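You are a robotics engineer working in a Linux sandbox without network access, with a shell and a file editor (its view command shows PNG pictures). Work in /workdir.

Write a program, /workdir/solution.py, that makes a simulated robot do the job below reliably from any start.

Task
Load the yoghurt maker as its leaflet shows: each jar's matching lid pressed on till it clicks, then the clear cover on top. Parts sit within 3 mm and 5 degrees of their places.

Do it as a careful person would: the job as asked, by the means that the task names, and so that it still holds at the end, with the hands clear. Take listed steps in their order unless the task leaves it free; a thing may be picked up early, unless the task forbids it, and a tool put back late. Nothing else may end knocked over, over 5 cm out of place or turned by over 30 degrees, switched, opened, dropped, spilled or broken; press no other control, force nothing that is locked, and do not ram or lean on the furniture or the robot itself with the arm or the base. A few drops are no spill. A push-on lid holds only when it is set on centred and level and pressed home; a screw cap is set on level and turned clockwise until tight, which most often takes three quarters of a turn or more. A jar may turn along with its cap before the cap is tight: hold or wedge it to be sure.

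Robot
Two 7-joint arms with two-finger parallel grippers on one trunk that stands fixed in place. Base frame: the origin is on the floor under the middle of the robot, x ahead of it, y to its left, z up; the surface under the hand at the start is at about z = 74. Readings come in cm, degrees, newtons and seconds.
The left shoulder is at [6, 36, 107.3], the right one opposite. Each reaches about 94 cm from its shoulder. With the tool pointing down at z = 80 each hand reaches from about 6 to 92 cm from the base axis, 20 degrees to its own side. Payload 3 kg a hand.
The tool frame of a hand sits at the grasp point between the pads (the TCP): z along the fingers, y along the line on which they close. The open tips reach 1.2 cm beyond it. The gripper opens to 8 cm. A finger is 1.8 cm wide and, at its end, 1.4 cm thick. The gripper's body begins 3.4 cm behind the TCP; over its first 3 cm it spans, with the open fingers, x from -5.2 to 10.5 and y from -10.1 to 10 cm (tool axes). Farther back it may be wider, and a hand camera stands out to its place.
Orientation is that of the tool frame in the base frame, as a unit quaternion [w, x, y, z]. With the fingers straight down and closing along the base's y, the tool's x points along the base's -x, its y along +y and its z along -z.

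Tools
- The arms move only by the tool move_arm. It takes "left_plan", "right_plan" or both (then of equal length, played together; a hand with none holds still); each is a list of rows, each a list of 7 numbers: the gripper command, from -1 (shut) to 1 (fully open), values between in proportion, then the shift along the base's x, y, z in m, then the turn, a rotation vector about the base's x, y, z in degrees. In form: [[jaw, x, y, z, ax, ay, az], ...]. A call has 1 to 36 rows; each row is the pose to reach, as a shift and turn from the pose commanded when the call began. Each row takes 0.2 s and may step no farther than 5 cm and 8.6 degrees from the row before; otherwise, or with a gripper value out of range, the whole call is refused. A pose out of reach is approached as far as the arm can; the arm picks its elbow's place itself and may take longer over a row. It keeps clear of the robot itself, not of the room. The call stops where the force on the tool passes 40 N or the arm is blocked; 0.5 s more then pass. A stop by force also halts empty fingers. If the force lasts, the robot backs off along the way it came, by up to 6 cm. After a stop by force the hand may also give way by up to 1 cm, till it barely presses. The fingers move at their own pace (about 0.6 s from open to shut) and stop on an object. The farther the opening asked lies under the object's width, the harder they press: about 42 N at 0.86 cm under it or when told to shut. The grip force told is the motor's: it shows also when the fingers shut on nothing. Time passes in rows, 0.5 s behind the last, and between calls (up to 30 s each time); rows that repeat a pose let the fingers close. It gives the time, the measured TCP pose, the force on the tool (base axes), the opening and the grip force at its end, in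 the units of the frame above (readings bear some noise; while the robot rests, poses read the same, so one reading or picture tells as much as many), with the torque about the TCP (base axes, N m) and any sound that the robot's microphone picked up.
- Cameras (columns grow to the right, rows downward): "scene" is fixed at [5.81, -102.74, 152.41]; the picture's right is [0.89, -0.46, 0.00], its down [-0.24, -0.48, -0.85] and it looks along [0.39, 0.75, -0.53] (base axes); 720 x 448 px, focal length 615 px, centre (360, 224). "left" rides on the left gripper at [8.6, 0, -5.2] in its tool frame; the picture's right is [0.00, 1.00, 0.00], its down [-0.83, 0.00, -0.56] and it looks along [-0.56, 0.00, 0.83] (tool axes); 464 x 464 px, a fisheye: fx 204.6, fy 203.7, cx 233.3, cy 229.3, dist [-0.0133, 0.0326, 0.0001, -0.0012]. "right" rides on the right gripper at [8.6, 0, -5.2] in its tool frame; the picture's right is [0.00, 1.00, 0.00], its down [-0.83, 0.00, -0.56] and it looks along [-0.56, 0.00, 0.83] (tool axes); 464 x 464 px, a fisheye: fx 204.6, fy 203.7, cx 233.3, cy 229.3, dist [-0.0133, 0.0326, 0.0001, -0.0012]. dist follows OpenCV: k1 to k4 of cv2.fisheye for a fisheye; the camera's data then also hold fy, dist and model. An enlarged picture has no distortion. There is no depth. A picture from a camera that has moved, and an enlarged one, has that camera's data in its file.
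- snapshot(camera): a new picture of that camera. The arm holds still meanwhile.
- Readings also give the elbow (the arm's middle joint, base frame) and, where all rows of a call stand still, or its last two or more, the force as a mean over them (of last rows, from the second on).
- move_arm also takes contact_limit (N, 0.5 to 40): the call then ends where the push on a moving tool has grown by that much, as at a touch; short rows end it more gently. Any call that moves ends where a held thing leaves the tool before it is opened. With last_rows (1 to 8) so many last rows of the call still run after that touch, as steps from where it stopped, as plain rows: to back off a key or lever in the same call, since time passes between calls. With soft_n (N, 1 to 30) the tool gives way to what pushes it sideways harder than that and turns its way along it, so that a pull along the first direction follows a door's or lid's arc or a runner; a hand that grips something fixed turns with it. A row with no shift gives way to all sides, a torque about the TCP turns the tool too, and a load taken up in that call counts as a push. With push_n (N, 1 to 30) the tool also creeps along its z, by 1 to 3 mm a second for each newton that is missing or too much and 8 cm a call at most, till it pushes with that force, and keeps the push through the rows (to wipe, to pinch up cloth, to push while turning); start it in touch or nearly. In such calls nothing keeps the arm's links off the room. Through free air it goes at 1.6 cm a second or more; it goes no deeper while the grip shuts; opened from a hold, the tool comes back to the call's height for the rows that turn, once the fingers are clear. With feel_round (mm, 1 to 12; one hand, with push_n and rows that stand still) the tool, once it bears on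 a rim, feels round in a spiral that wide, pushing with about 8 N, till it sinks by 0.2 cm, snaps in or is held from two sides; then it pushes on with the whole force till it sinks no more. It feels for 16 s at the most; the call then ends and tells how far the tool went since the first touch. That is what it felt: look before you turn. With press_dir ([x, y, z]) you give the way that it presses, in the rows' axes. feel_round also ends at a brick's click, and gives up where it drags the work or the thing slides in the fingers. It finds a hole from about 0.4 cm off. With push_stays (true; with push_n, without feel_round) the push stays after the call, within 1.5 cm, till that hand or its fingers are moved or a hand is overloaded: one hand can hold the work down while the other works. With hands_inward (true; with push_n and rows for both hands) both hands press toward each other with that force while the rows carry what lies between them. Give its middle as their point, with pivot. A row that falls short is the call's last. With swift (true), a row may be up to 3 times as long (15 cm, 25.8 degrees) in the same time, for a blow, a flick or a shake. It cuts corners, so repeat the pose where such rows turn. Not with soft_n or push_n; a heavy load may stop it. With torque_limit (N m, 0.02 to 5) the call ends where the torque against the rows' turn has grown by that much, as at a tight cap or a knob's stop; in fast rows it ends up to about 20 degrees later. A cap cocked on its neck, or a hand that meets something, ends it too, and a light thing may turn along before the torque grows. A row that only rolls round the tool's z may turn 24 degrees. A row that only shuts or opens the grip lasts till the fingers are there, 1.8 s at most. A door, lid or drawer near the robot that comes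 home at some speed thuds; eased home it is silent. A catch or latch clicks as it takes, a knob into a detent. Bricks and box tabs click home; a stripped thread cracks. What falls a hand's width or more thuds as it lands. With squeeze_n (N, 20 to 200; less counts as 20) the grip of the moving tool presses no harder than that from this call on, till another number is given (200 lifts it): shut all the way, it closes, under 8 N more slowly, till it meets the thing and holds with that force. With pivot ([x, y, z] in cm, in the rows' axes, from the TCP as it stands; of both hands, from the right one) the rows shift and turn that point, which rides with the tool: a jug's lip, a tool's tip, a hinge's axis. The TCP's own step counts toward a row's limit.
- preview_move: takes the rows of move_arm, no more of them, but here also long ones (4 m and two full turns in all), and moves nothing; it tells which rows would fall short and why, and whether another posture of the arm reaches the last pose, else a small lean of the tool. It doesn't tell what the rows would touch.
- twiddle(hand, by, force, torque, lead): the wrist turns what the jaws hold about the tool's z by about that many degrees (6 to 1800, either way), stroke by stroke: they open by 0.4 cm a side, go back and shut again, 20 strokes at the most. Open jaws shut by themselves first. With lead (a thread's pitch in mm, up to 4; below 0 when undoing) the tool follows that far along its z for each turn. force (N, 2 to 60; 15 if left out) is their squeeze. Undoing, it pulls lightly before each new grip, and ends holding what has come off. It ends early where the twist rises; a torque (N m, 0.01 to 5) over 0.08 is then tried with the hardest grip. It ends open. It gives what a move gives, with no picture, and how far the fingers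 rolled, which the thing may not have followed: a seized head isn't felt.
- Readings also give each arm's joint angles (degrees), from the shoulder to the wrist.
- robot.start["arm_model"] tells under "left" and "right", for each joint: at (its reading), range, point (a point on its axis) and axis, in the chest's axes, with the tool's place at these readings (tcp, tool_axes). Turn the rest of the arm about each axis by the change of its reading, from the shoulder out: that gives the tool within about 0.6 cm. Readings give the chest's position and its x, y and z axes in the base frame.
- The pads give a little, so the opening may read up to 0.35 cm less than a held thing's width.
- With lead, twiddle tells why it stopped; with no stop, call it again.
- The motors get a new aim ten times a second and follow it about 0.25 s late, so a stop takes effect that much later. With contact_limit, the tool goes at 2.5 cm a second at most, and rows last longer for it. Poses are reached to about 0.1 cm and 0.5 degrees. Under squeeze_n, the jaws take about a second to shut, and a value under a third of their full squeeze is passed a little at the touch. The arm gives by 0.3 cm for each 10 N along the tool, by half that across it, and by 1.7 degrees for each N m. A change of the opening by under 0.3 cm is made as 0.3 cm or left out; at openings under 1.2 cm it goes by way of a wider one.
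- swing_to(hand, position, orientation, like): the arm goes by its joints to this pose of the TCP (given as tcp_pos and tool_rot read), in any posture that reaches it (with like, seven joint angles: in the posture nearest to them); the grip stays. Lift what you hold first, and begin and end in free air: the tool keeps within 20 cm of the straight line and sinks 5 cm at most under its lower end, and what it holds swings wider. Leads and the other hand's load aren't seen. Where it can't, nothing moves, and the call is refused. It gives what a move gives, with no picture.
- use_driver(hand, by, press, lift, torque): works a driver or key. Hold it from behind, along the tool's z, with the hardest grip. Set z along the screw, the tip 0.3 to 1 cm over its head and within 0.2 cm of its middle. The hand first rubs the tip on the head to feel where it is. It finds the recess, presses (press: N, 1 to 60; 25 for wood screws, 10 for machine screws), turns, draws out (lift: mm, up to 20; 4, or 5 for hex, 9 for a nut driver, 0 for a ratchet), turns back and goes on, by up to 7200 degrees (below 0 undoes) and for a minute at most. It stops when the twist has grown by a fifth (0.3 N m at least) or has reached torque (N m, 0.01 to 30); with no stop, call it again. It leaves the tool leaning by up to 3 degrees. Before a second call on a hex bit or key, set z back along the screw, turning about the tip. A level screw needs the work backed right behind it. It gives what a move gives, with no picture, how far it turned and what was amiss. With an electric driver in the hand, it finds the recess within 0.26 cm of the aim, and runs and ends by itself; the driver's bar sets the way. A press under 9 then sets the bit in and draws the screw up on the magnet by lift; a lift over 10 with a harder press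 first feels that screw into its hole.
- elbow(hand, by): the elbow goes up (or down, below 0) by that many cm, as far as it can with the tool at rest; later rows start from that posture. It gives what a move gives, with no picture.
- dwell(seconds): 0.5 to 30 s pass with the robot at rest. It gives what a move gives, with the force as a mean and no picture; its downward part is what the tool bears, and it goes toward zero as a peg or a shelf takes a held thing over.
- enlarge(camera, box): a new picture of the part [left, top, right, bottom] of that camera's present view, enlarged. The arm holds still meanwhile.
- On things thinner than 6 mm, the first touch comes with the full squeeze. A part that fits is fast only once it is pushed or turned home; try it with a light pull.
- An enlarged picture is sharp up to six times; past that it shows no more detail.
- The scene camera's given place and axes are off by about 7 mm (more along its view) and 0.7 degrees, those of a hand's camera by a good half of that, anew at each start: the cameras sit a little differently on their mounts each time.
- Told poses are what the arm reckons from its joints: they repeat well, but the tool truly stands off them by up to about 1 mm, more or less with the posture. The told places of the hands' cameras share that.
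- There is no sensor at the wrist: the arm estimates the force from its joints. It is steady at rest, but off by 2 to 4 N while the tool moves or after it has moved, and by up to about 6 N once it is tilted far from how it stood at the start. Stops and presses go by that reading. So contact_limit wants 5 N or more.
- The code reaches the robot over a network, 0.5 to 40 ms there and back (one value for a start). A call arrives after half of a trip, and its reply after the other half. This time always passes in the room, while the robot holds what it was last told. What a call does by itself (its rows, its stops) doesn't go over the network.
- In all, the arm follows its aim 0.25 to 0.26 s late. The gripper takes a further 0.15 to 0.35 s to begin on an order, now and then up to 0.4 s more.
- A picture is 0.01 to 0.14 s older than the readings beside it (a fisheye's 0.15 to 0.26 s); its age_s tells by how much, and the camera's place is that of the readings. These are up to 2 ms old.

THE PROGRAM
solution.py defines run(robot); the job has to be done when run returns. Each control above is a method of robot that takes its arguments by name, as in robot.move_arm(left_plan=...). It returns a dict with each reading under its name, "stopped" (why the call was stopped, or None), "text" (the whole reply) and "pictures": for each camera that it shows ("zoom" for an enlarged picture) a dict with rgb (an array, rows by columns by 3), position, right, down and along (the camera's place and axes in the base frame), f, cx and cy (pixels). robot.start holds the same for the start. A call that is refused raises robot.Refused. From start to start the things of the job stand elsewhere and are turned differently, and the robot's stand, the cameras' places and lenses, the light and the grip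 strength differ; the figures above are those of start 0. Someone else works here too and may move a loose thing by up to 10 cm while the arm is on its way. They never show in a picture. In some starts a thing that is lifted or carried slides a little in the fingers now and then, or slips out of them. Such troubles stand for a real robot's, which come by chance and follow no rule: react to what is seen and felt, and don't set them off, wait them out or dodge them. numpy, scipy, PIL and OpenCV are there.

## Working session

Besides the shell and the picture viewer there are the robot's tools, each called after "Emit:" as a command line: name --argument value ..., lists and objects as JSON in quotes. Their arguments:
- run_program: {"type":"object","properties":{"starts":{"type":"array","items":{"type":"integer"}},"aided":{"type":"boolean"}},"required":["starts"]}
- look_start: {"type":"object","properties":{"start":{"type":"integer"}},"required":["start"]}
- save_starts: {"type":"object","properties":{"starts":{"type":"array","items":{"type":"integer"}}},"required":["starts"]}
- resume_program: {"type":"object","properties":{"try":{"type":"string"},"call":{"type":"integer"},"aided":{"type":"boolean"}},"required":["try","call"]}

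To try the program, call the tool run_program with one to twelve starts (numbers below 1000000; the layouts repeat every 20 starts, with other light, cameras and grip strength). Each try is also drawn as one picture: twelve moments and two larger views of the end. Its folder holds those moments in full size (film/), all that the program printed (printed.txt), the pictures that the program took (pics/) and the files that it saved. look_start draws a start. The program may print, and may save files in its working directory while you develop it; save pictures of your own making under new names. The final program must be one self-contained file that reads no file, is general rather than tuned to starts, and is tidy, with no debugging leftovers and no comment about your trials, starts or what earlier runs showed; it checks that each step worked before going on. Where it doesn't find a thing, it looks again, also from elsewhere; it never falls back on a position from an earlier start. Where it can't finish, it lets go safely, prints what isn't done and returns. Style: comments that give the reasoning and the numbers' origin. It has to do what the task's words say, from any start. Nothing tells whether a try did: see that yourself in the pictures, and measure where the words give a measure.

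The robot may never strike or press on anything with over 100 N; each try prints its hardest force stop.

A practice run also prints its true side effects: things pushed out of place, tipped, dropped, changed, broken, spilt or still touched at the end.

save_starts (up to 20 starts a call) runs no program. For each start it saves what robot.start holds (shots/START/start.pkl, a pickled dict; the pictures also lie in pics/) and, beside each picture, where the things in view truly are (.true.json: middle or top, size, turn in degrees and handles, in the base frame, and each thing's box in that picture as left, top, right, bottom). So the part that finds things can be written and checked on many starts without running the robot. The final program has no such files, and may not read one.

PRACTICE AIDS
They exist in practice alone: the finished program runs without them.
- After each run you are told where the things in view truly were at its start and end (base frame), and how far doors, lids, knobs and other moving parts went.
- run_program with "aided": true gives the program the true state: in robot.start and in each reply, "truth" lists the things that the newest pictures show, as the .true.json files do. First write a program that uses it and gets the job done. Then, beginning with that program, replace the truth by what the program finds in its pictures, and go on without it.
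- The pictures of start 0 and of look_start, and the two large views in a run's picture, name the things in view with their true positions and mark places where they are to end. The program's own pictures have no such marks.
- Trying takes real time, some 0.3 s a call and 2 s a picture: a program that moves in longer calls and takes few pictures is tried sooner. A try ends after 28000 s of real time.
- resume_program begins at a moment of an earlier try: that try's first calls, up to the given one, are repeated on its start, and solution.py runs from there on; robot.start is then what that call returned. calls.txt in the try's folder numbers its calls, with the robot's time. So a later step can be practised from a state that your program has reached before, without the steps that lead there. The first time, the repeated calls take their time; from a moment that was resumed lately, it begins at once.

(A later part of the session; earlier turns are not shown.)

```bash
cd /workdir && cat src/40_outline.py src/45_solids.py src/50_search.py
```

```text
# ---------------------------------------------------------------- outlines of loose parts

# Edges of the round parts. Circles: radius, height, and the slope of the normal of the
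# face that they bound (0 a wall, 90 a top, -90 an underside); a circle shows where that
# face or the wall does. Walls: radius and the heights between which their silhouette
# shows. Last comes each edge's weight.
CIRCLES = {
    "jar": [(2.6, 1.98, 0, 1.0), (2.6, 3.8, 0, 1.0),            # the coloured band
            (2.36, 4.38, 90, 1.0), (2.36, 0.3, -90, 0.7),       # the yoghurt
            (2.6, 0.05, -90, 0.5), (2.35, 6.03, 90, 0.5)],      # the glass
    "seated jar": [(2.6, 3.8, 0, 1.0), (2.36, 4.38, 90, 1.0), (2.35, 6.03, 90, 0.5)],
    "lid": [(2.7, 1.3, 90, 0.6), (2.8, 1.2, 45, 0.6), (2.8, 0.0, -90, 1.0)],
    "mouth": [(2.5, 0.0, -90, 1.0)],                            # a lid's
    "knob": [(1.38, 7.67, 90, 1.0), (1.38, 6.7, 0, 0.4), (1.4, 5.4, 0, 1.0)],
}
WALLS = {
    "jar": [(2.6, 1.98, 3.8, 1.5), (2.36, 0.3, 1.2, 1.0)],
    "seated jar": [(2.6, 2.5, 3.8, 1.5)],
    "lid": [(2.8, 0.0, 1.2, 1.0)],
    "knob": [(1.4, 6.8, 7.6, 0.5)],
}
CIRCLES["cover"], WALLS["cover"] = CIRCLES["knob"], WALLS["knob"]
# Flat things. Rectangles: middle, half sizes, height. Discs: middle and radius.
RECTANGLES = {
    "board": [((0, 0), BOARD_HALF, BOARD)],
    "leaflet": [((0, 0), np.divide(MAKER_HALF, 2), 0), (SHEET_MIDDLE, SHEET_HALF, 0)],
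}
DISCS = {"board": [], "leaflet": [(well / 2, LID_R / 2) for well in WELLS]}


def flat_outline(kind):
    points, tangents = [], []
    for middle, half, z in RECTANGLES[kind]:
        for k, sign, s in grid([0, 1], [-1, 1], np.linspace(-0.9, 0.9, 14)):
            out, along = np.eye(3)[int(k)], np.eye(3)[1 - int(k)]
            points.append([*middle, z] + (sign * out + s * along) * [*half, 0])
            tangents.append(along)
    for middle, radius in DISCS[kind]:
        for rot in map(about_z, range(0, 360, 30)):
            points.append([*middle, 0] + radius * rot[:, 0])
            tangents.append(rot[:, 1])
    return np.float32(points), np.float32(tangents)


def outline(kind, pos, rot, eye, spacing):
    """Edge points, tangents and weights (poses x points) of a part seen from `eye`."""
    if kind in RECTANGLES:
        points, tangents = (a @ rot.transpose(0, 2, 1) for a in flat_outline(kind))
        return pos[:, None] + points, tangents, np.ones(points.shape[:2], np.float32)
    axis, offset = rot[:, None, :, 2], (eye - pos)[:, None].astype(np.float32)
    height = (offset * axis).sum(-1)
    radial = offset - height[..., None] * axis
    away = np.linalg.norm(radial, axis=-1) + 1e-6
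    front = unit(radial + 1e-4 * rot[:, None, :, 0])
    side = np.cross(axis, front)
    points, tangents, weights = [], [], []
    for radius, z, slope, weight in CIRCLES[kind]:
        a = np.linspace(0, 2 * np.pi, int(2 * np.pi * radius / spacing), endpoint=False, dtype=np.float32)[:, None]
        points.append(z * axis + radius * (np.cos(a) * front + np.sin(a) * side))
        tangents.append(np.cos(a) * side - np.sin(a) * front)
        outward, slope = np.cos(a.T) * away - radius, np.radians(slope)
        weights.append(weight * ((outward > 0) | (np.cos(slope) * outward + np.sin(slope) * (height - z) > 0)))
    for radius, low, high, weight in WALLS.get(kind, []):
        cos = np.minimum(radius / away, 1)[..., None]
        z = np.arange(low + spacing / 2, high, spacing, dtype=np.float32)[:, None]
        for sign in (-1, 1):
            points.append(z * axis + radius * (cos * front + sign * np.sqrt(1 - cos * cos) * side))
            tangents.append(0 * z + axis)
            weights.append(weight * (away > radius + 0 * z.T))
    if kind == "cover":
        # A wall seen from within shows its inner foot and its rounded top; from without, its outer foot.
        for k, sign in grid([0, 1], [-1, 1]).tolist():
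            out, along = sign * rot[:, None, :, k], rot[:, None, :, 1 - k]
            ahead = COVER_HALF[k] - COVER_ROUND - (offset * out).sum(-1)
            within, dip = ahead > -COVER_ROUND, np.arctan2(height - COVER_H + COVER_ROUND, ahead)[..., None]
            top = COVER_ROUND * (1 - np.sin(dip)), COVER_H - COVER_ROUND * (1 - np.cos(dip))
            s = np.arange(1.5 - COVER_HALF[1 - k], COVER_HALF[1 - k] - 1.4, 2 * spacing, dtype=np.float32)[:, None]
            for inset, z, shows in ((COVER_WALL, 0.0, within), (*top, within), (0.0, 0.0, ~within)):
                points.append((COVER_HALF[k] - inset) * out + s * along + z * axis)
                tangents.append(0 * s + along)
                weights.append(0.4 * shows + 0 * s.T)
    return pos[:, None] + np.concatenate(points, 1), np.concatenate(tangents, 1), np.concatenate(weights, 1)


def match(kind, pos, rot, views, blur=0.0, spacing=0.4):
    """For each pose the mean edge strength (up to 1) along the part's outline.

    `blur` (cm) widens the edges, for searching with coarse steps."""
    if len(pos) > 1000:         # small batches stay in the processor's cache
        return np.concatenate([match(kind, pos[i:i + 1000], rot[i:i + 1000], views, blur, spacing)
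                               for i in range(0, len(pos), 1000)])
    pos, rot = pos.astype(np.float32), rot.astype(np.float32)
    total, count, full = np.zeros((3, len(pos)))
    for view in views:
        points, tangents, weights = outline(kind, pos, rot, view.eye, spacing)
        full = np.maximum(full, weights.sum(1))
        weights = weights * view.sees(points)
        uv = view.project(points)
        du, dv = np.moveaxis(view.project(points + np.float32(0.05) * tangents) - uv, -1, 0)
        pixels = blur * view.pixels_per_cm(pos.mean(0))
        field = lookup(view.edges(2.0 ** round(np.log2(pixels)) if pixels > 0.7 else 0), uv)
        along = (field[..., 0] * (dv * dv - du * du) - field[..., 1] * 2 * du * dv) / (du * du + dv * dv + 1e-9)
        total += (weights * along).sum(1)
        count += weights.sum(1)
    # Clutter can fit in a single view, so what few of the views see is marked down.
    return total / np.maximum(count, 0.8 * min(len(views), 3) * full + 1e-6)


def refine(thing, views, shift, lean, frame=np.eye(3), rounds=10, tries=120):
    """Climb to the best matching pose near that of `thing` (cross-entropy search).

    `shift` (cm) and `lean` (degrees) give the doubt along and about the axes of `frame`;
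    a zero holds that freedom fixed. The part turns about its middle."""
    rng = np.random.default_rng(0)
    doubt = np.concatenate([np.broadcast_to(shift, 3), np.broadcast_to(lean, 3)]).astype(float)
    middle = thing.local(thing.middle)

    def poses(x):
        rot = turn(x[:, 3:] @ frame.T) @ thing.rot
        return thing.middle + x[:, :3] @ frame.T - rot @ middle, rot

    mean, spread = np.zeros(6), np.diag(doubt)
    for _ in range(rounds):
        x = mean + rng.standard_normal((tries, len(spread))) @ spread
        width = np.sqrt((spread[:, :3] ** 2).sum(0).max())
        score = match(thing.kind, *poses(x), views, blur=0.4 * width)
        score -= 0.002 * ((x / np.maximum(doubt, 1e-6)) ** 2).sum(1)     # settles what the edges leave open
        best = x[np.argsort(-score)[:tries // 8]]
        spread = np.linalg.qr(np.vstack([(best - best.mean(0)) / np.sqrt(len(best)), 0.45 * spread]), mode="r")
        mean = best.mean(0)
    pos, rot = poses(mean[None])
    return replace(thing, pos=pos[0], rot=rot[0], score=float(match(thing.kind, pos, rot, views)[0]))


# ---------------------------------------------------------------- solids

# Upright prisms in each thing's frame: middle, half sizes, rounding, bottom and top.
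SOLIDS = {
    "jar": [((0, 0), (0, 0), JAR_R, 0, JAR_H)],
    "lid": [((0, 0), (0, 0), LID_R, 0, LID_H)],
    "cover": [((0, 0), COVER_HALF, 0, 0, COVER_H), ((0, 0), (0, 0), KNOB_R, 0, KNOB_TOP)],
    "maker": [((0, 0), MAKER_HALF, 0, 0, DECK)] + [
        (side * np.subtract(MAKER_HALF, RIM / 2), np.where(side, RIM / 2, MAKER_HALF), 0, 0, MAKER_H)
        for side in np.vstack([np.eye(2), -np.eye(2)])],
    "board": [((0, 0), BOARD_HALF, 0, -5, BOARD), ((0, 0), (200, 200), 0, -50, 0)],     # and the table
    "leaflet": [(SHEET_MIDDLE, SHEET_HALF, 0.5, -20, 0.2)],
}
NESTING = {("jar", "maker"): DECK - WELL_FLOOR, ("lid", "jar"): JAR_H - LID_SEAT}     # these are hollow


def distance(thing, points):
    """How far the points are outside the thing; below zero inside it."""
    local, nearest = thing.local(points), np.inf
    for middle, half, rounding, bottom, top in SOLIDS[thing.kind]:
        x, y = (np.abs(local[..., k] - middle[k]) - half[k] for k in (0, 1))
        side = np.hypot(np.maximum(x, 0), np.maximum(y, 0)) + np.minimum(np.maximum(x, y), 0) - rounding
        end = np.maximum(bottom - local[..., 2], local[..., 2] - top)
        nearest = np.minimum(nearest, np.hypot(np.maximum(side, 0), np.maximum(end, 0))
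                             + np.minimum(np.maximum(side, end), 0))
    return nearest


def overlap(kind, middles, things):
    """How deep a jar or lid with its middle at these places would at least cut into other things."""
    half = min(MIDDLE[kind], WIDTH[kind] / 2)
    return np.max([half - NESTING.get((kind, t.kind), 0) - distance(t, middles) for t in things], 0, initial=0)


def hidden(things, eye, points):
    """Which points lie behind one of the things, or nearly so, as seen from `eye`."""
    rays = points + unit(eye - points) * np.arange(0.5, 20, 0.7)[:, None, None]
    behind = np.zeros(len(points), bool)
    for thing in things:
        behind |= (distance(thing, rays) < 0.3).any(0)
    return behind


# ---------------------------------------------------------------- finding things

def shows(colour, tint):
    """Pink parts have tints from (0.4, 0.1) up, green ones from (-0.15, -0.45) down.
    The wood, at about (0.3, -0.4), and bluish greens are in no class."""
    red, blue = tint[..., 0], tint[..., 1]
    if colour == "white":
        return np.hypot(red, blue) < 0.24
    if colour == "pink":
        return (red > 0.22) & (blue > -0.1)
    if colour == "green":
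        return (red < 0.0) & (blue < -0.22) & (blue < red + 0.08)
    return blue - red > 0.3


def coloured(colour, points, views):
    """Which points have that colour in most of the views that see them."""
    seen = np.array([v.sees(points) for v in views])
    votes = np.array([shows(colour, v.tint(points)) for v in views]) & seen
    return 2 * votes.sum(0) > seen.sum(0)


def learn_casts(maker, views):
    """Take each camera's colour cast from the wells' grey metal floors."""
    floors = np.array([well_floor(maker, well) for well in range(6)])
    for view in views:
        same = [v for v in views if v.cast is view.cast]
        view.cast += np.median(np.vstack([v.tint(floors[v.sees(floors)]) for v in same]), 0)


def search(kind, middles, rots, views, count, blur=0.25):
    """The best few poses, 2.5 cm or more apart, of all these places and turns."""
    if not len(middles):
        return []
    lift = MIDDLE.get(kind, 0.0)
    scores = np.array([match(kind, middles - lift * rot[:, 2], np.tile(rot, (len(middles), 1, 1)), views, blur, 1.0)
                       for rot in rots])
    best, found = scores.max(0), []
    while len(found) < count and best.max() > 0:
        i = best.argmax()
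        rot = rots[scores[:, i].argmax()]
        found.append(Thing(kind, middles[i] - lift * rot[:, 2], rot, score=best[i]))
        best[np.linalg.norm(middles - middles[i], axis=1) < 2.5] = 0
    return found


def area(middle, half, step):
    return middle + grid(np.arange(-half[0], half[0] + 0.01, step), np.arange(-half[1], half[1] + 0.01, step), [0])


def best_of(things, least):
    best = max(things, key=lambda t: t.score, default=None)
    return best if best is not None and best.score > least else None


def find_board(maker, views):
    middles = area(maker.pos - [6, 0, BOARD], (14, 16), 2.0)
    rough = search("board", middles, [about_z(a) for a in range(-120, -59, 4)], views, 3, blur=1.0)
    return best_of([refine(t, views, [1.5, 1.5, 0], [0, 0, 3], tries=64) for t in rough], 0.15)


def find_leaflet(maker, views):
    middles = area(maker.pos * [1, 1, 0] + [25, 0, TABLE_Z + DRAWING_Z], (18, 40), 0.7)
    middles = middles[coloured("blue", middles, views) & (distance(maker, middles) > 2)]
    rots = [about_z(a) @ turn([SHEET_SLOPE, 0, 0]) for a in range(-130, -49, 5)]
    rough = search("leaflet", middles, rots, views, 3)
    return best_of([refine(t, views, [0.5, 0.5, 0.2], [1, 1, 3], tries=64) for t in rough], 0.3)


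def read_leaflet(leaflet, views):
    """The colour that belongs in each well, or None. The drawing has the label's wall
    at its lower side, as the leaflet's other pictures show."""
    discs = leaflet.at(np.column_stack([WELLS / 2, np.zeros(6)]))
    has = np.array([coloured(colour, discs, views) for colour in COLOURS])
    return [COLOURS[i] for i in has.argmax(0)] if (has.sum(0) == 1).all() else None


def find_cover(maker, board, views):
    """The glass hardly shows, so look for the blue knob and then for the walls round it:
    first level on the board, then higher up and leaning, as after a fall."""
    ground = on_ground(board.at(area(0 * UP, np.add(BOARD_HALF, 14), 0.5)), board)
    for heights, lean in (([0.0], 0), (np.arange(-0.8, 10, 0.8), 12)):
        middles = np.vstack([ground + (MIDDLE["cover"] + z) * UP for z in heights])
        middles = middles[coloured("blue", middles, views) & (distance(maker, middles) > 4)]
        rots = [turn([x, y, 0]) @ about_z(a) for x, y in np.unique(lean * grid([-1, 0, 1], [-1, 0, 1]), axis=0)
                for a in range(0, 180, 5)]
        knobs = [refine(t, views, [0.3, 0.3, lean / 40], 0, rounds=6, tries=64).middle
                 for t in search("knob", middles, [np.eye(3)], views, 4)]
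        cover = best_of([refine(t, views, [0.2, 0.2, lean / 60], [lean / 2, lean / 2, 3], rounds=14)
                         for t in search("cover", np.array(knobs), rots, views, 2)], LEAST_SHARE * USUAL_SCORE["cover"])
        if cover:
            return cover
    return None


def on_ground(points, board):
    """The points dropped onto the board or the table."""
    over = (np.abs(board.local(points)[..., :2]) < BOARD_HALF).all(-1, keepdims=True)
    return points * [1, 1, 0] + (TABLE_Z + BOARD * over) * UP


def right_side_up(lid, views):
    """A lid's outline is the same from both sides, but for the inner edge of its mouth."""
    def mouth(t):
        return sum(match("mouth", t.pos[None], t.rot[None], [v], 0.04)[0] - 0.18   # 0.45 against 0.05
                   for v in views if t.local(v.eye)[2] < 0)

    return max(lid, replace(lid, pos=lid.at(LID_H * UP), rot=lid.rot @ OVER), key=mouth)


def hunt(kind, middles, views, board, others):
    """The best pose of a round part that lies any way up near one of these places.

    Many guesses climb at once; the worse ones drop out as the edges get sharper."""
    def rate(middles, rots, blur, spacing):
        axis, rise = rots[..., 2], rots[:, 2, 2:]
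        lowest = middles - MIDDLE[kind] * np.sign(rise) * axis - WIDTH[kind] / 2 * unit(UP - rise * axis)
        sunk = np.maximum(-distance(board, lowest), overlap(kind, middles, others))
        return match(kind, middles - MIDDLE[kind] * axis, rots, views, blur, spacing) - 0.6 * np.maximum(sunk - 0.4, 0) ** 2

    if not len(middles):
        return None
    rng = np.random.default_rng(0)
    ways = np.array([about_z(a) @ turn([0, lean, 0]) for lean, step in ((0, 360), (40, 60), (85, 30), (150, 120))
                     for a in range(0, 360, step)])
    middles, rots = np.repeat(middles, len(ways), 0), np.tile(ways, (len(middles), 1, 1))
    score = rate(middles, rots, 0.45, 1.4)
    for keep, step, rounds in ((600, 0.4, 8), (200, 0.25, 14), (60, 0.15, 24), (16, 0.06, 30)):
        best = np.argsort(-score)[:keep]
        middles, rots, score = middles[best], rots[best], np.full(len(best), -1.0)
        if keep == 60:      # the parts look much the same upside down
            middles, score = np.tile(middles, (2, 1)), np.tile(score, 2)
            rots = np.vstack([rots, rots @ OVER])
        for i in range(rounds):
            jitter = step * (i > 0) * rng.standard_normal((2, len(score), 3))
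            new, turned = middles + jitter[0], turn(25 * jitter[1]) @ rots
            trial = rate(new, turned, 0.7 * step, 0.8)
            better = trial > score
            middles[better], rots[better], score[better] = new[better], turned[better], trial[better]
    middle, rot = middles[score.argmax()], rots[score.argmax()]
    if kind == "lid" and rot[2, 2] < 0:     # only a close look tells whether it is upside down
        rot = rot @ OVER
    part = refine(Thing(kind, middle - MIDDLE[kind] * rot[:, 2], rot), views, 0.1, 2, tries=64)
    return replace(part, score=rate(part.middle[None], part.rot[None], 0, 0.4)[0])


# In whole pictures: what a part scores as a rule, and the shares of that from which it is taken
# for the part at once, and for want of a better one. Other things reach 0.65 of it.
USUAL_SCORE = {"jar": 0.62, "white jar": 0.54, "lid": 0.8, "cover": 0.6}
CLEAR_SHARE, LEAST_SHARE = 0.72, 0.5
# In close-ups the true pose scores 0.5 to 0.75, and a place without the part 0.27 at most.
SEEN, SURE = 0.33, 0.56


def merit(part):
    return part.score / USUAL_SCORE.get(part.name, USUAL_SCORE[part.kind])


def fit_standing(thing, views, shift):
    """Fit only the place on the level, and the cover's yaw."""
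    return refine(thing, views, [shift, shift, 0], [0, 0, 5 * shift * (thing.kind == "cover")], rounds=7, tries=64)


def find_parts(missing, known, board, views, share):
    """Look for jars and lids, given as (kind, colour), where no known thing is."""
    missing, found = list(missing), []

    def places(kind, colour, middles):
        middles = middles[overlap(kind, middles, known + found) < 0.6]
        return middles[coloured(colour, middles, views)]

    def claim(parts, share):
        """One kind can pass for the other at a lower score, so the best matches get their room first."""
        for part in sorted(parts, key=merit, reverse=True):
            if (merit(part) > share and (part.kind, part.colour) in missing
                    and len(places(part.kind, part.colour, part.middle[None]))):
                missing.remove((part.kind, part.colour))
                found.append(part)

    # Most parts stand level on the board or beside it.
    ground = on_ground(board.at(area(0 * UP, np.add(BOARD_HALF, 14), 0.6)), board)
    claim([replace(fit_standing(t, views, 0.3), colour=colour) for kind, colour in sorted(set(missing))
           for t in search(kind, places(kind, colour, ground + MIDDLE[kind] * UP), [np.eye(3)], views, 3)],
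          CLEAR_SHARE)

    # The rest is tipped over, or lies on top of the maker, the cover or another part.
    ground = on_ground(board.at(area(0 * UP, np.add(BOARD_HALF, 18), 1.1)), board)
    above = np.vstack([ground + z * UP for z in np.arange(4.2, 12.1, 1.3)])
    above = above[np.min([distance(t, above - 3 * UP) for t in known + found if t.kind != "leaflet"], 0) < 0.5]
    for kind, colour in sorted(missing, reverse=True):
        parts = [hunt(kind, places(kind, colour, middles), views, board, known + found)
                 for middles in (ground + (2.9 if kind == "jar" else 1.5) * UP, above)]
        claim([replace(part, colour=colour) for part in parts if part], share)
    return found
```

```bash
cd /workdir && cat src/60_arm.py src/70_plan.py
```

```text
# ---------------------------------------------------------------- the arms

DOWN = np.diag([-1.0, 1.0, -1.0])       # fingers down, camera toward the robot
OPEN = 8.0
TOUCH = 8.0                             # twice the force reading's error while the arm moves
LEAST_BEND, MOST_ROLL = -33.0, 164.0    # the ends of the last two joints, as the arm's model gives them
FULL_STRETCH, EASY_STRETCH = 70.5, 67.0  # shoulder to wrist; the two links add up to 71.9


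class Setback(Exception):
    """A step didn't work. The job looks at the table again and goes on from what it sees."""


def pointing(yaw, tilt=0.0, roll=0.0):
    """A tool orientation; a positive tilt swings the fingers away from the camera's side."""
    return Rotation.from_euler("ZYX", [yaw, -tilt, roll], degrees=True).as_matrix() @ DOWN


def yaw_of(rot):
    return heading(np.cross(rot[:, 1], UP))


def rotvec(rot):
    return Rotation.from_matrix(rot).as_rotvec(degrees=True)


class Arm:
    """One arm with its gripper and camera. Both arms share `readings`, the newest reply."""

    def __init__(self, robot, side, readings):
        self.robot, self.side, self.readings = robot, side, readings
        self.sign = 1 if side == "left" else -1
        self.jaw = OPEN
        self.clicks = 0             # heard during this arm's moves
        self.calibration = Calibration()
        self.first_pose = self.tool
        self.first_view = View(robot.start["pictures"][side], self.calibration, self.rot)
        model = robot.start["arm_model"][side]
        self.shoulder = np.add(robot.start["chest position"], model["point"][0])
        self.parking = self.shoulder + [42, 2 * self.sign, 8]       # with the elbow over the shoulder
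        self.mid_roll = self.sign * float(np.mean(model["range"][6]))   # the arms mirror each other
        wrist = np.subtract(model["point"][5], model["tcp"])
        self.wrist_back = abs(wrist @ model["axis"][6])
        self.wrist_aside = np.sqrt(wrist @ wrist - self.wrist_back ** 2)
        links = np.diff(np.array(model["point"])[[1, 3, 4]], axis=0)
        self.links = np.linalg.norm(links, axis=1)                  # upper arm and forearm
        self.crank = abs(wrap(angle_between(links[1], model["axis"][4]), 180))      # the elbow is offset
        self.mishaps = []           # tool poses at which something went wrong

    @property
    def pos(self):
        return np.array(self.readings[f"{self.side}_tcp_pos"], float)

    @property
    def rot(self):
        return Rotation.from_quat(np.roll(self.readings[f"{self.side}_tool_rot"], -1)).as_matrix()

    @property
    def tool(self):
        return Thing("tool", self.pos, self.rot)

    @property
    def gap(self):
        return self.readings[f"{self.side}_finger_gap"]

    def posture(self, pos, rot):
        """For tool poses: the wrist's centre, its distance from the shoulder, and the last
        joint's angle. Toward full stretch the wrist's offset points at the shoulder."""
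        x, z = rot[..., 0], rot[..., 2]
        back = pos - self.wrist_back * z
        inward = self.shoulder - back
        inward = unit(inward - (inward * z).sum(-1, keepdims=True) * z)
        wrist = back + self.wrist_aside * inward
        roll = np.degrees(np.arctan2((np.cross(x, inward) * z).sum(-1), (x * inward).sum(-1)))
        return wrist, np.linalg.norm(wrist - self.shoulder, axis=-1), self.mid_roll + wrap(roll - self.mid_roll)

    def bend(self, wrist, rot):
        """The sixth joint's angle with the elbow straight up: how far the hand hangs from the forearm."""
        reach, (upper, fore) = wrist - self.shoulder, self.links
        far, z = np.linalg.norm(reach, axis=-1), rot[..., 2]
        forearm = np.arcsin(-reach[..., 2] / far) + np.arccos(
            np.clip((far ** 2 + fore ** 2 - upper ** 2) / (2 * far * fore), -1, 1))
        return np.degrees(np.arctan2(-z[..., 2], (z * unit(reach * [1, 1, 0])).sum(-1)) - forearm) - self.crank

    def way(self, start, end, shares):
        """Poses along the straight line, turning the way round that the last joint allows."""
        angles = []
        for pos, rot in (start, end):
            yaw, pitch, roll = Rotation.from_matrix(rot @ DOWN).as_euler("ZYX", degrees=True)
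            middle = heading(pos - self.shoulder) + self.mid_roll
            angles.append(np.array([middle + wrap(yaw - middle), -pitch, roll]))
        return [(start[0] + s * (end[0] - start[0]), pointing(*(angles[0] + s * (angles[1] - angles[0]))))
                for s in shares]

    def rows(self, poses, origin):
        return {f"{self.side}_plan": [[float(v) for v in (self.jaw / 4 - 1, *(pos - origin[0]) / 100,
                                                          *rotvec(rot @ origin[1].T))] for pos, rot in poses]}

    def follow(self, poses, **options):
        """Play the poses as rows, 36 to a call. Rows count from the commanded pose, which in
        free air is within 0.1 cm of the measured one."""
        origin = self.pos, self.rot
        for i in range(0, len(poses), 36):
            reply = self.robot.move_arm(**self.rows(poses[i:i + 36], origin), **options)
            self.readings.update(reply)
            self.clicks += any(sound in reply["text"].partition("heard")[2] for sound in ("snap", "click"))
            origin = poses[i:i + 36][-1]
            if reply["stopped"]:
                break
        return reply

    def can_pass(self, poses):
        """Ask the robot whether the arm gets through these poses, one after the other."""
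        poses = [(self.pos, self.rot)] + list(poses)
        path = [p for a, b in zip(poses, poses[1:]) for p in self.way(a, b, (1 / 3, 2 / 3, 1))]
        try:
            return "would fall short" not in self.robot.preview_move(**self.rows(path, poses[0]))["text"]
        except self.robot.Refused:
            return False

    def move(self, pos, rot=None):
        """Go through free air with a soft start and stop, and come to rest for a picture."""
        start, end = (self.pos, self.rot), (np.asarray(pos, float), self.rot if rot is None else rot)
        rots = np.array([r for _, r in self.way(start, end, np.linspace(0, 1, 9))])
        swing = 8 * np.linalg.norm(rotvec(rots[1:] @ rots[:-1].transpose(0, 2, 1)), axis=1).max()
        # The middle rows are 1.5 times the mean; a row may take 5 cm and 8.6 degrees.
        count = int(1.5 * max(np.linalg.norm(end[0] - start[0]) / 4.5, swing / 8.0)) + 1
        s = np.arange(1, count + 1) / count
        reply = self.follow(self.way(start, end, [*(s * s * (3 - 2 * s)), 1, 1]))
        if reply["stopped"]:
            raise Setback(reply["stopped"])
        if np.linalg.norm(self.pos - end[0]) > 1.5:
            raise Setback(f"the {self.side} hand can't get where it should")

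    def creep(self, shift, step, limit):
        """Go straight in short rows until the push has grown by `limit`."""
        count = int(np.linalg.norm(shift) / step) + 1
        return self.follow([(self.pos + shift * (i + 1) / count, self.rot) for i in range(count)],
                           contact_limit=limit)

    def sink(self, pos, rot):
        """Go down to hover over the work, ready to stop at anything that was overlooked."""
        if self.creep(pos - self.pos, 0.5, TOUCH)["stopped"]:
            raise Setback(f"the {self.side} hand was stopped on its way down")
        self.move(pos, rot)         # takes out the joints' play
        if np.linalg.norm(self.pos - pos) > 0.3:
            raise Setback(f"the {self.side} hand falls short of its aim")

    def set_jaw(self, opening):
        self.jaw = min(opening, OPEN)
        self.follow([(self.pos, self.rot)] * 3)

    def look(self, at=None, span=None):
        """The whole picture, or a close-up that is `span` cm wide at the point `at`."""
        if at is None:
            picture = self.robot.snapshot(camera=self.side)["pictures"][self.side]
        else:       # the camera rides with the tool, so its first view tells where the point shows
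            point, size = self.first_pose.at(self.tool.local(at)), len(self.first_view.rgb)
            half = np.clip(span / 2 * self.first_view.pixels_per_cm(point), size / 12, size / 3)
            middle = np.clip(self.first_view.project(point), half, size - half)
            box = [int(v) for v in (*(middle - half), *(middle + half))]
            picture = self.robot.enlarge(camera=self.side, box=box)["pictures"]["zoom"]
        return View(picture, self.calibration, self.rot, self.gap)

    def swing(self, pos, rot):
        """Go by the joints into the posture that has the elbow straight up."""
        q, (wrist, _, roll) = self.readings[f"{self.side}_joint angles"], self.posture(pos, rot)
        like = [-self.sign * heading(wrist - self.shoulder), q[1], 0.0, q[3], 0.0, q[5], self.sign * float(roll)]
        self.readings.update(self.robot.swing_to(
            hand=self.side, position=pos.tolist(), like=like,
            orientation=np.roll(Rotation.from_matrix(rot).as_quat(), 1).tolist()))

    def untwist(self):
        """Rows let the first and third joints drift against each other, which in time swings
        the elbow far out to the side. Undo that where the hand is, in free air."""
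        q = self.readings[f"{self.side}_joint angles"]
        if abs(q[2]) > 15 and abs(q[1]) > 8:    # with the upper arm upright it does no harm
            with suppress(self.robot.Refused):
                self.swing(self.pos, self.rot)

    def aim_camera(self, eye, yaw, tilt):
        """Bring the camera to `eye`, or as near as the arm gets with ease."""
        middle = heading(eye - self.shoulder) + self.mid_roll
        rot = pointing(middle + np.clip(wrap(yaw - middle), 35 - MOST_ROLL, MOST_ROLL - 35), tilt)
        pos = eye - rot @ CAMERA
        for _ in range(4):
            stretch = self.posture(pos, rot)[1]
            pos = pos + unit((self.shoulder - pos) * [1, 1, 0]) * (stretch - np.clip(stretch, 30, EASY_STRETCH))
        self.untwist()
        self.jaw = OPEN
        if self.can_pass([(pos, rot)]):
            self.move(pos, rot)

    def park(self):
        """Out of the other arm's way."""
        if np.linalg.norm(self.pos - self.parking) < 2:
            return
        if self.can_pass([(self.parking, DOWN)]):
            self.move(self.parking, DOWN)
            self.untwist()
        else:
            self.swing(self.parking, DOWN)


# ---------------------------------------------------------------- planning grips

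TIP, FINGER_HALF = 1.2, 0.9                         # as given
# At these heights of the TCP a held part passes 3 cm over the lidded jars.
CARRY_Z = {kind: TABLE_Z + BOARD + z for kind, z in (("jar", 16.0), ("lid", 14.0), ("cover", 18.7))}
REGRIP_COST = 12.0


def aloft(part):
    """Whether a part is in or on something other than the board or the table."""
    return part.middle[2] > TABLE_Z + BOARD + max(MIDDLE[part.kind], WIDTH[part.kind] / 2) + 1.2


def opening_for(part):
    """The fingers pass a part at 0.65 cm a side, or at 0.4 cm among the jars in the maker."""
    return WIDTH[part.kind] + (0.8 if aloft(part) and part.kind != "cover" else 1.3)


def hand_shape(opening):
    """Points on the fingers, and on the body, its side box and the camera (tool's frame)."""
    half = opening / 2
    finger = np.vstack([grid([-FINGER_HALF, 0, FINGER_HALF], [half, half + 1.4], [TIP]),
                        grid([-1, 1], [half, half + 1.9], [-1.0]), grid([-1, 1], [half + 2.7], [-2.6])])
    camera = [(x, y, z) for x, z in ((5.0, -7.0), (7.6, -5.9), (9.6, -4.5), (11.0, -6.5)) for y in (-1.3, 1.3)]
    body = np.vstack([grid([-2.1, 0, 2.1], np.linspace(-10.1, 10.1, 13), [-3.4]),
                      grid([-3.2, 3.2], np.linspace(-10.1, 10.1, 9), [-6.4, -10.0]),
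                      grid([-2.8, -5.2], [-1.5, 1.5], [-5.3, -9.0]), camera])
    return np.vstack([finger, finger * [1, -1, 1]]), body


def fingertip(rot):
    """The place on the fingers' ends (tool's frame) that is lowest at this orientation."""
    return np.array([-FINGER_HALF * np.clip(2 * rot[2, 0] * np.sign(-rot[2, 2]), -1, 1), 0, TIP])


def grip(kind, tilt, shallow):
    """The tool's pose in a part's frame, gripping across it, tilted about the closing line."""
    rot = pointing(0, tilt)
    cos, sin = -rot[2, 2], abs(rot[2, 0])
    if kind == "jar":
        # Near the end that faces the hand, and no deeper than leaves 0.5 cm to the hand's body.
        # In a shallow grip, for want of room, the fingertips pass its axis by just 0.5 cm.
        up = 1.1 * np.clip(2.5 * cos, -1, 1)
        back = max(shallow * (TIP - 0.5), (JAR_H / 2 - abs(up)) * abs(cos) + JAR_R * sin - 2.9)
        return (JAR_H / 2 + up) * UP - back * rot[:, 2], rot
    # Lid and knob are low: the fingers' lowest edge stays 0.3 cm over what they stand on.
    tip = fingertip(rot)
    z = 0.3 + (FINGER_HALF - abs(tip[0])) * sin
    z = COVER_H + z if kind == "cover" else z if cos > 0 else LID_H - z
    return z * UP - rot @ tip, rot


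def raised(pos, kind):
    return np.where(UP > 0, np.maximum(CARRY_Z[kind], pos + 3), pos)


def crowding(room, least, ample):
    return np.where(room < least, np.inf, 3 * np.maximum((ample - room) / (ample - least), 0) ** 2)


def likeness(tool, pos, rot):
    """1 for poses straight over or under the tool's, fading within 5 cm and 30 degrees."""
    aside = np.linalg.norm((pos - tool.pos)[:, :2], axis=1)
    return np.exp(-(aside / 5) ** 2 - (np.linalg.norm(rotvec(rot @ tool.rot.T), axis=1) / 30) ** 2)


class Grips:
    """All the ways to have a hand on a part at one place, rated for each arm.

    `cost` is indexed by arm, by hold (what stays the same while the part is carried)
    and by spin (what a round part leaves free at each place)."""

    def __init__(self, part, arms, others, aimed):
        self.part, spins = part, np.array([about_z(a) for a in range(0, 360, 10)])
        if part.kind == "cover":
            frame, tilts = part.rot, range(-40, 41, 5)
        else:
            frame, tilts = upright_to(part.axis) @ about_z(heading(part.axis)), range(-180, 180, 5)
        local = [grip(part.kind, tilt, shallow) for tilt in tilts for shallow in range(1 + (part.kind == "jar"))]
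        shape = (-1, 1) if part.kind == "cover" else (-1, len(spins))
        self.pos = np.array([part.pos + frame @ spins @ pos for pos, _ in local]).reshape(*shape, 3)
        self.rot = np.array([frame @ spins @ rot for _, rot in local]).reshape(*shape, 3, 3)
        self.cost = np.full((len(arms), *self.pos.shape[:2]), np.inf)
        # The hand comes straight down, so its closing line has to be about level.
        usable = (self.rot[..., 2, 2] < -0.48) & (np.abs(self.rot[..., 2, 1]) < 0.2)
        pos, rot = self.pos[usable], self.rot[usable]
        cost = 8 * (1 + rot[:, 2, 2]) + 100 * rot[:, 2, 1] ** 2
        if aimed:           # the part hides its place from a camera that is right over it
            cost += crowding(np.linalg.norm((rot @ CAMERA)[:, :2], axis=1), 0 if part.kind == "cover" else 6, 8.4)
        fingers, body = (pos[:, None] + points @ rot.transpose(0, 2, 1) for points in hand_shape(opening_for(part)))
        cost += crowding(distance(part, body).min(1), 0.2, 0.3)
        for thing in others:
            if distance(thing, part.middle) < 16:
                cost += crowding(distance(thing, fingers).min(1), 0.1, 0.3 if thing.kind == "board" else 0.8)
                cost += crowding(distance(thing, body).min(1), 0.4, 1.8)
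        for i, arm in enumerate(arms):
            wrist, stretch, roll = arm.posture(pos, rot)
            stretch = np.maximum(stretch, arm.posture(raised(pos, part.kind), rot)[1])
            joints = np.stack([wrist, pos - arm.wrist_back * rot[..., 2]])      # housings, 6.5 cm in radius
            self.cost[i, usable] = (
                cost + (roll / 110) ** 2 + crowding(MOST_ROLL - np.abs(roll - arm.mid_roll), 12, 30)
                + crowding(arm.bend(wrist, rot) - LEAST_BEND, 10, 40)
                + sum(5 * likeness(mishap, pos, rot) for mishap in arm.mishaps)
                + crowding(FULL_STRETCH - stretch, 0, 4.5) + crowding(stretch, 24, 34)
                + crowding(np.linalg.norm((pos - arms[1 - i].parking)[:, :2], axis=1), 15, 24)
                + crowding(np.min([distance(t, joints) for t in others], (0, 1)), 7.5, 10))
        if part.kind == "jar":
            self.cost[:, 1::2] += 2.5       # the shallow holds

    def pose(self, arm, hold):
        spin = self.cost[arm, hold].argmin()
        return self.pos[hold, spin], self.rot[hold, spin]


@dataclass(eq=False)
class Carry:
    """One arm takes `part` at the tool pose `pick` and leaves it as `goal` at the pose `put`."""
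    arm: Arm
    part: Thing
    goal: Thing
    pick: tuple
    put: tuple
    cost: float

    def waypoints(self):
        over_pick, over_put = ((raised(pos, self.part.kind), rot) for pos, rot in (self.pick, self.put))
        return [over_pick, self.pick, over_pick, over_put, self.put]


def plan_carries(part, goal, stops, arms, others):
    """The first carries of the cheapest ways to the goal, the best one first.

    Where no single hold serves at both ends, as for a tipped jar or a part that only
    the other arm reaches, the way leads over up to three of the `stops`."""
    places = [Grips(t, arms, others, t is goal) for t in [part, goal] + stops]
    holds = np.array([p.cost.min(2) for p in places])
    hop = (holds[:, None] + holds).min((2, 3)) + REGRIP_COST
    onward = np.where(np.arange(len(places)) == 1, 0.0, np.inf)
    for _ in range(3):
        onward[2:] = (hop + onward).min(1)[2:]
    total = holds[0] + holds + onward[:, None, None]
    carries = []
    for best in np.argsort(total, axis=None)[:25]:
        place, i, hold = np.unravel_index(best, total.shape)
        if np.isinf(total[place, i, hold]):
            break
        carries.append(Carry(arms[i], part, places[place].part, places[0].pose(i, hold),
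                             places[place].pose(i, hold), total[place, i, hold]))
    return carries


def free_stops(part, board, others):
    """Poses in which the part could wait at a few roomy spots on the board: standing and,
    if it is tipped that far now, lying in eight directions or upside down."""
    ways = [(0, 0, MIDDLE[part.kind]), (0, 180, MIDDLE[part.kind])]
    ways += [(yaw, 90, WIDTH[part.kind] / 2) for yaw in range(0, 360, 45)]
    spots = on_ground(board.at(area(0 * UP, np.subtract(BOARD_HALF, 6), 1.5)), board)
    room = np.min([distance(t, spots + 0.5 * UP) for t in others if t is not board], 0)
    worth = np.where(room > 4.5, np.minimum(room, 11) - np.abs(spots[:, 1]) / 10 - spots[:, 0] / 10, -np.inf)
    stops = []
    for _ in range(3):
        if np.isinf(worth.max()):
            break
        spot = spots[worth.argmax()]
        worth[np.linalg.norm(spots - spot, axis=1) < 12] = -np.inf
        for yaw, lean, height in ways:
            rot = about_z(yaw) @ turn([0, lean, 0])
            if lean < part.lean + 50:
                stops.append(replace(part, pos=spot + height * UP - MIDDLE[part.kind] * rot[:, 2], rot=rot))
    return stops
```

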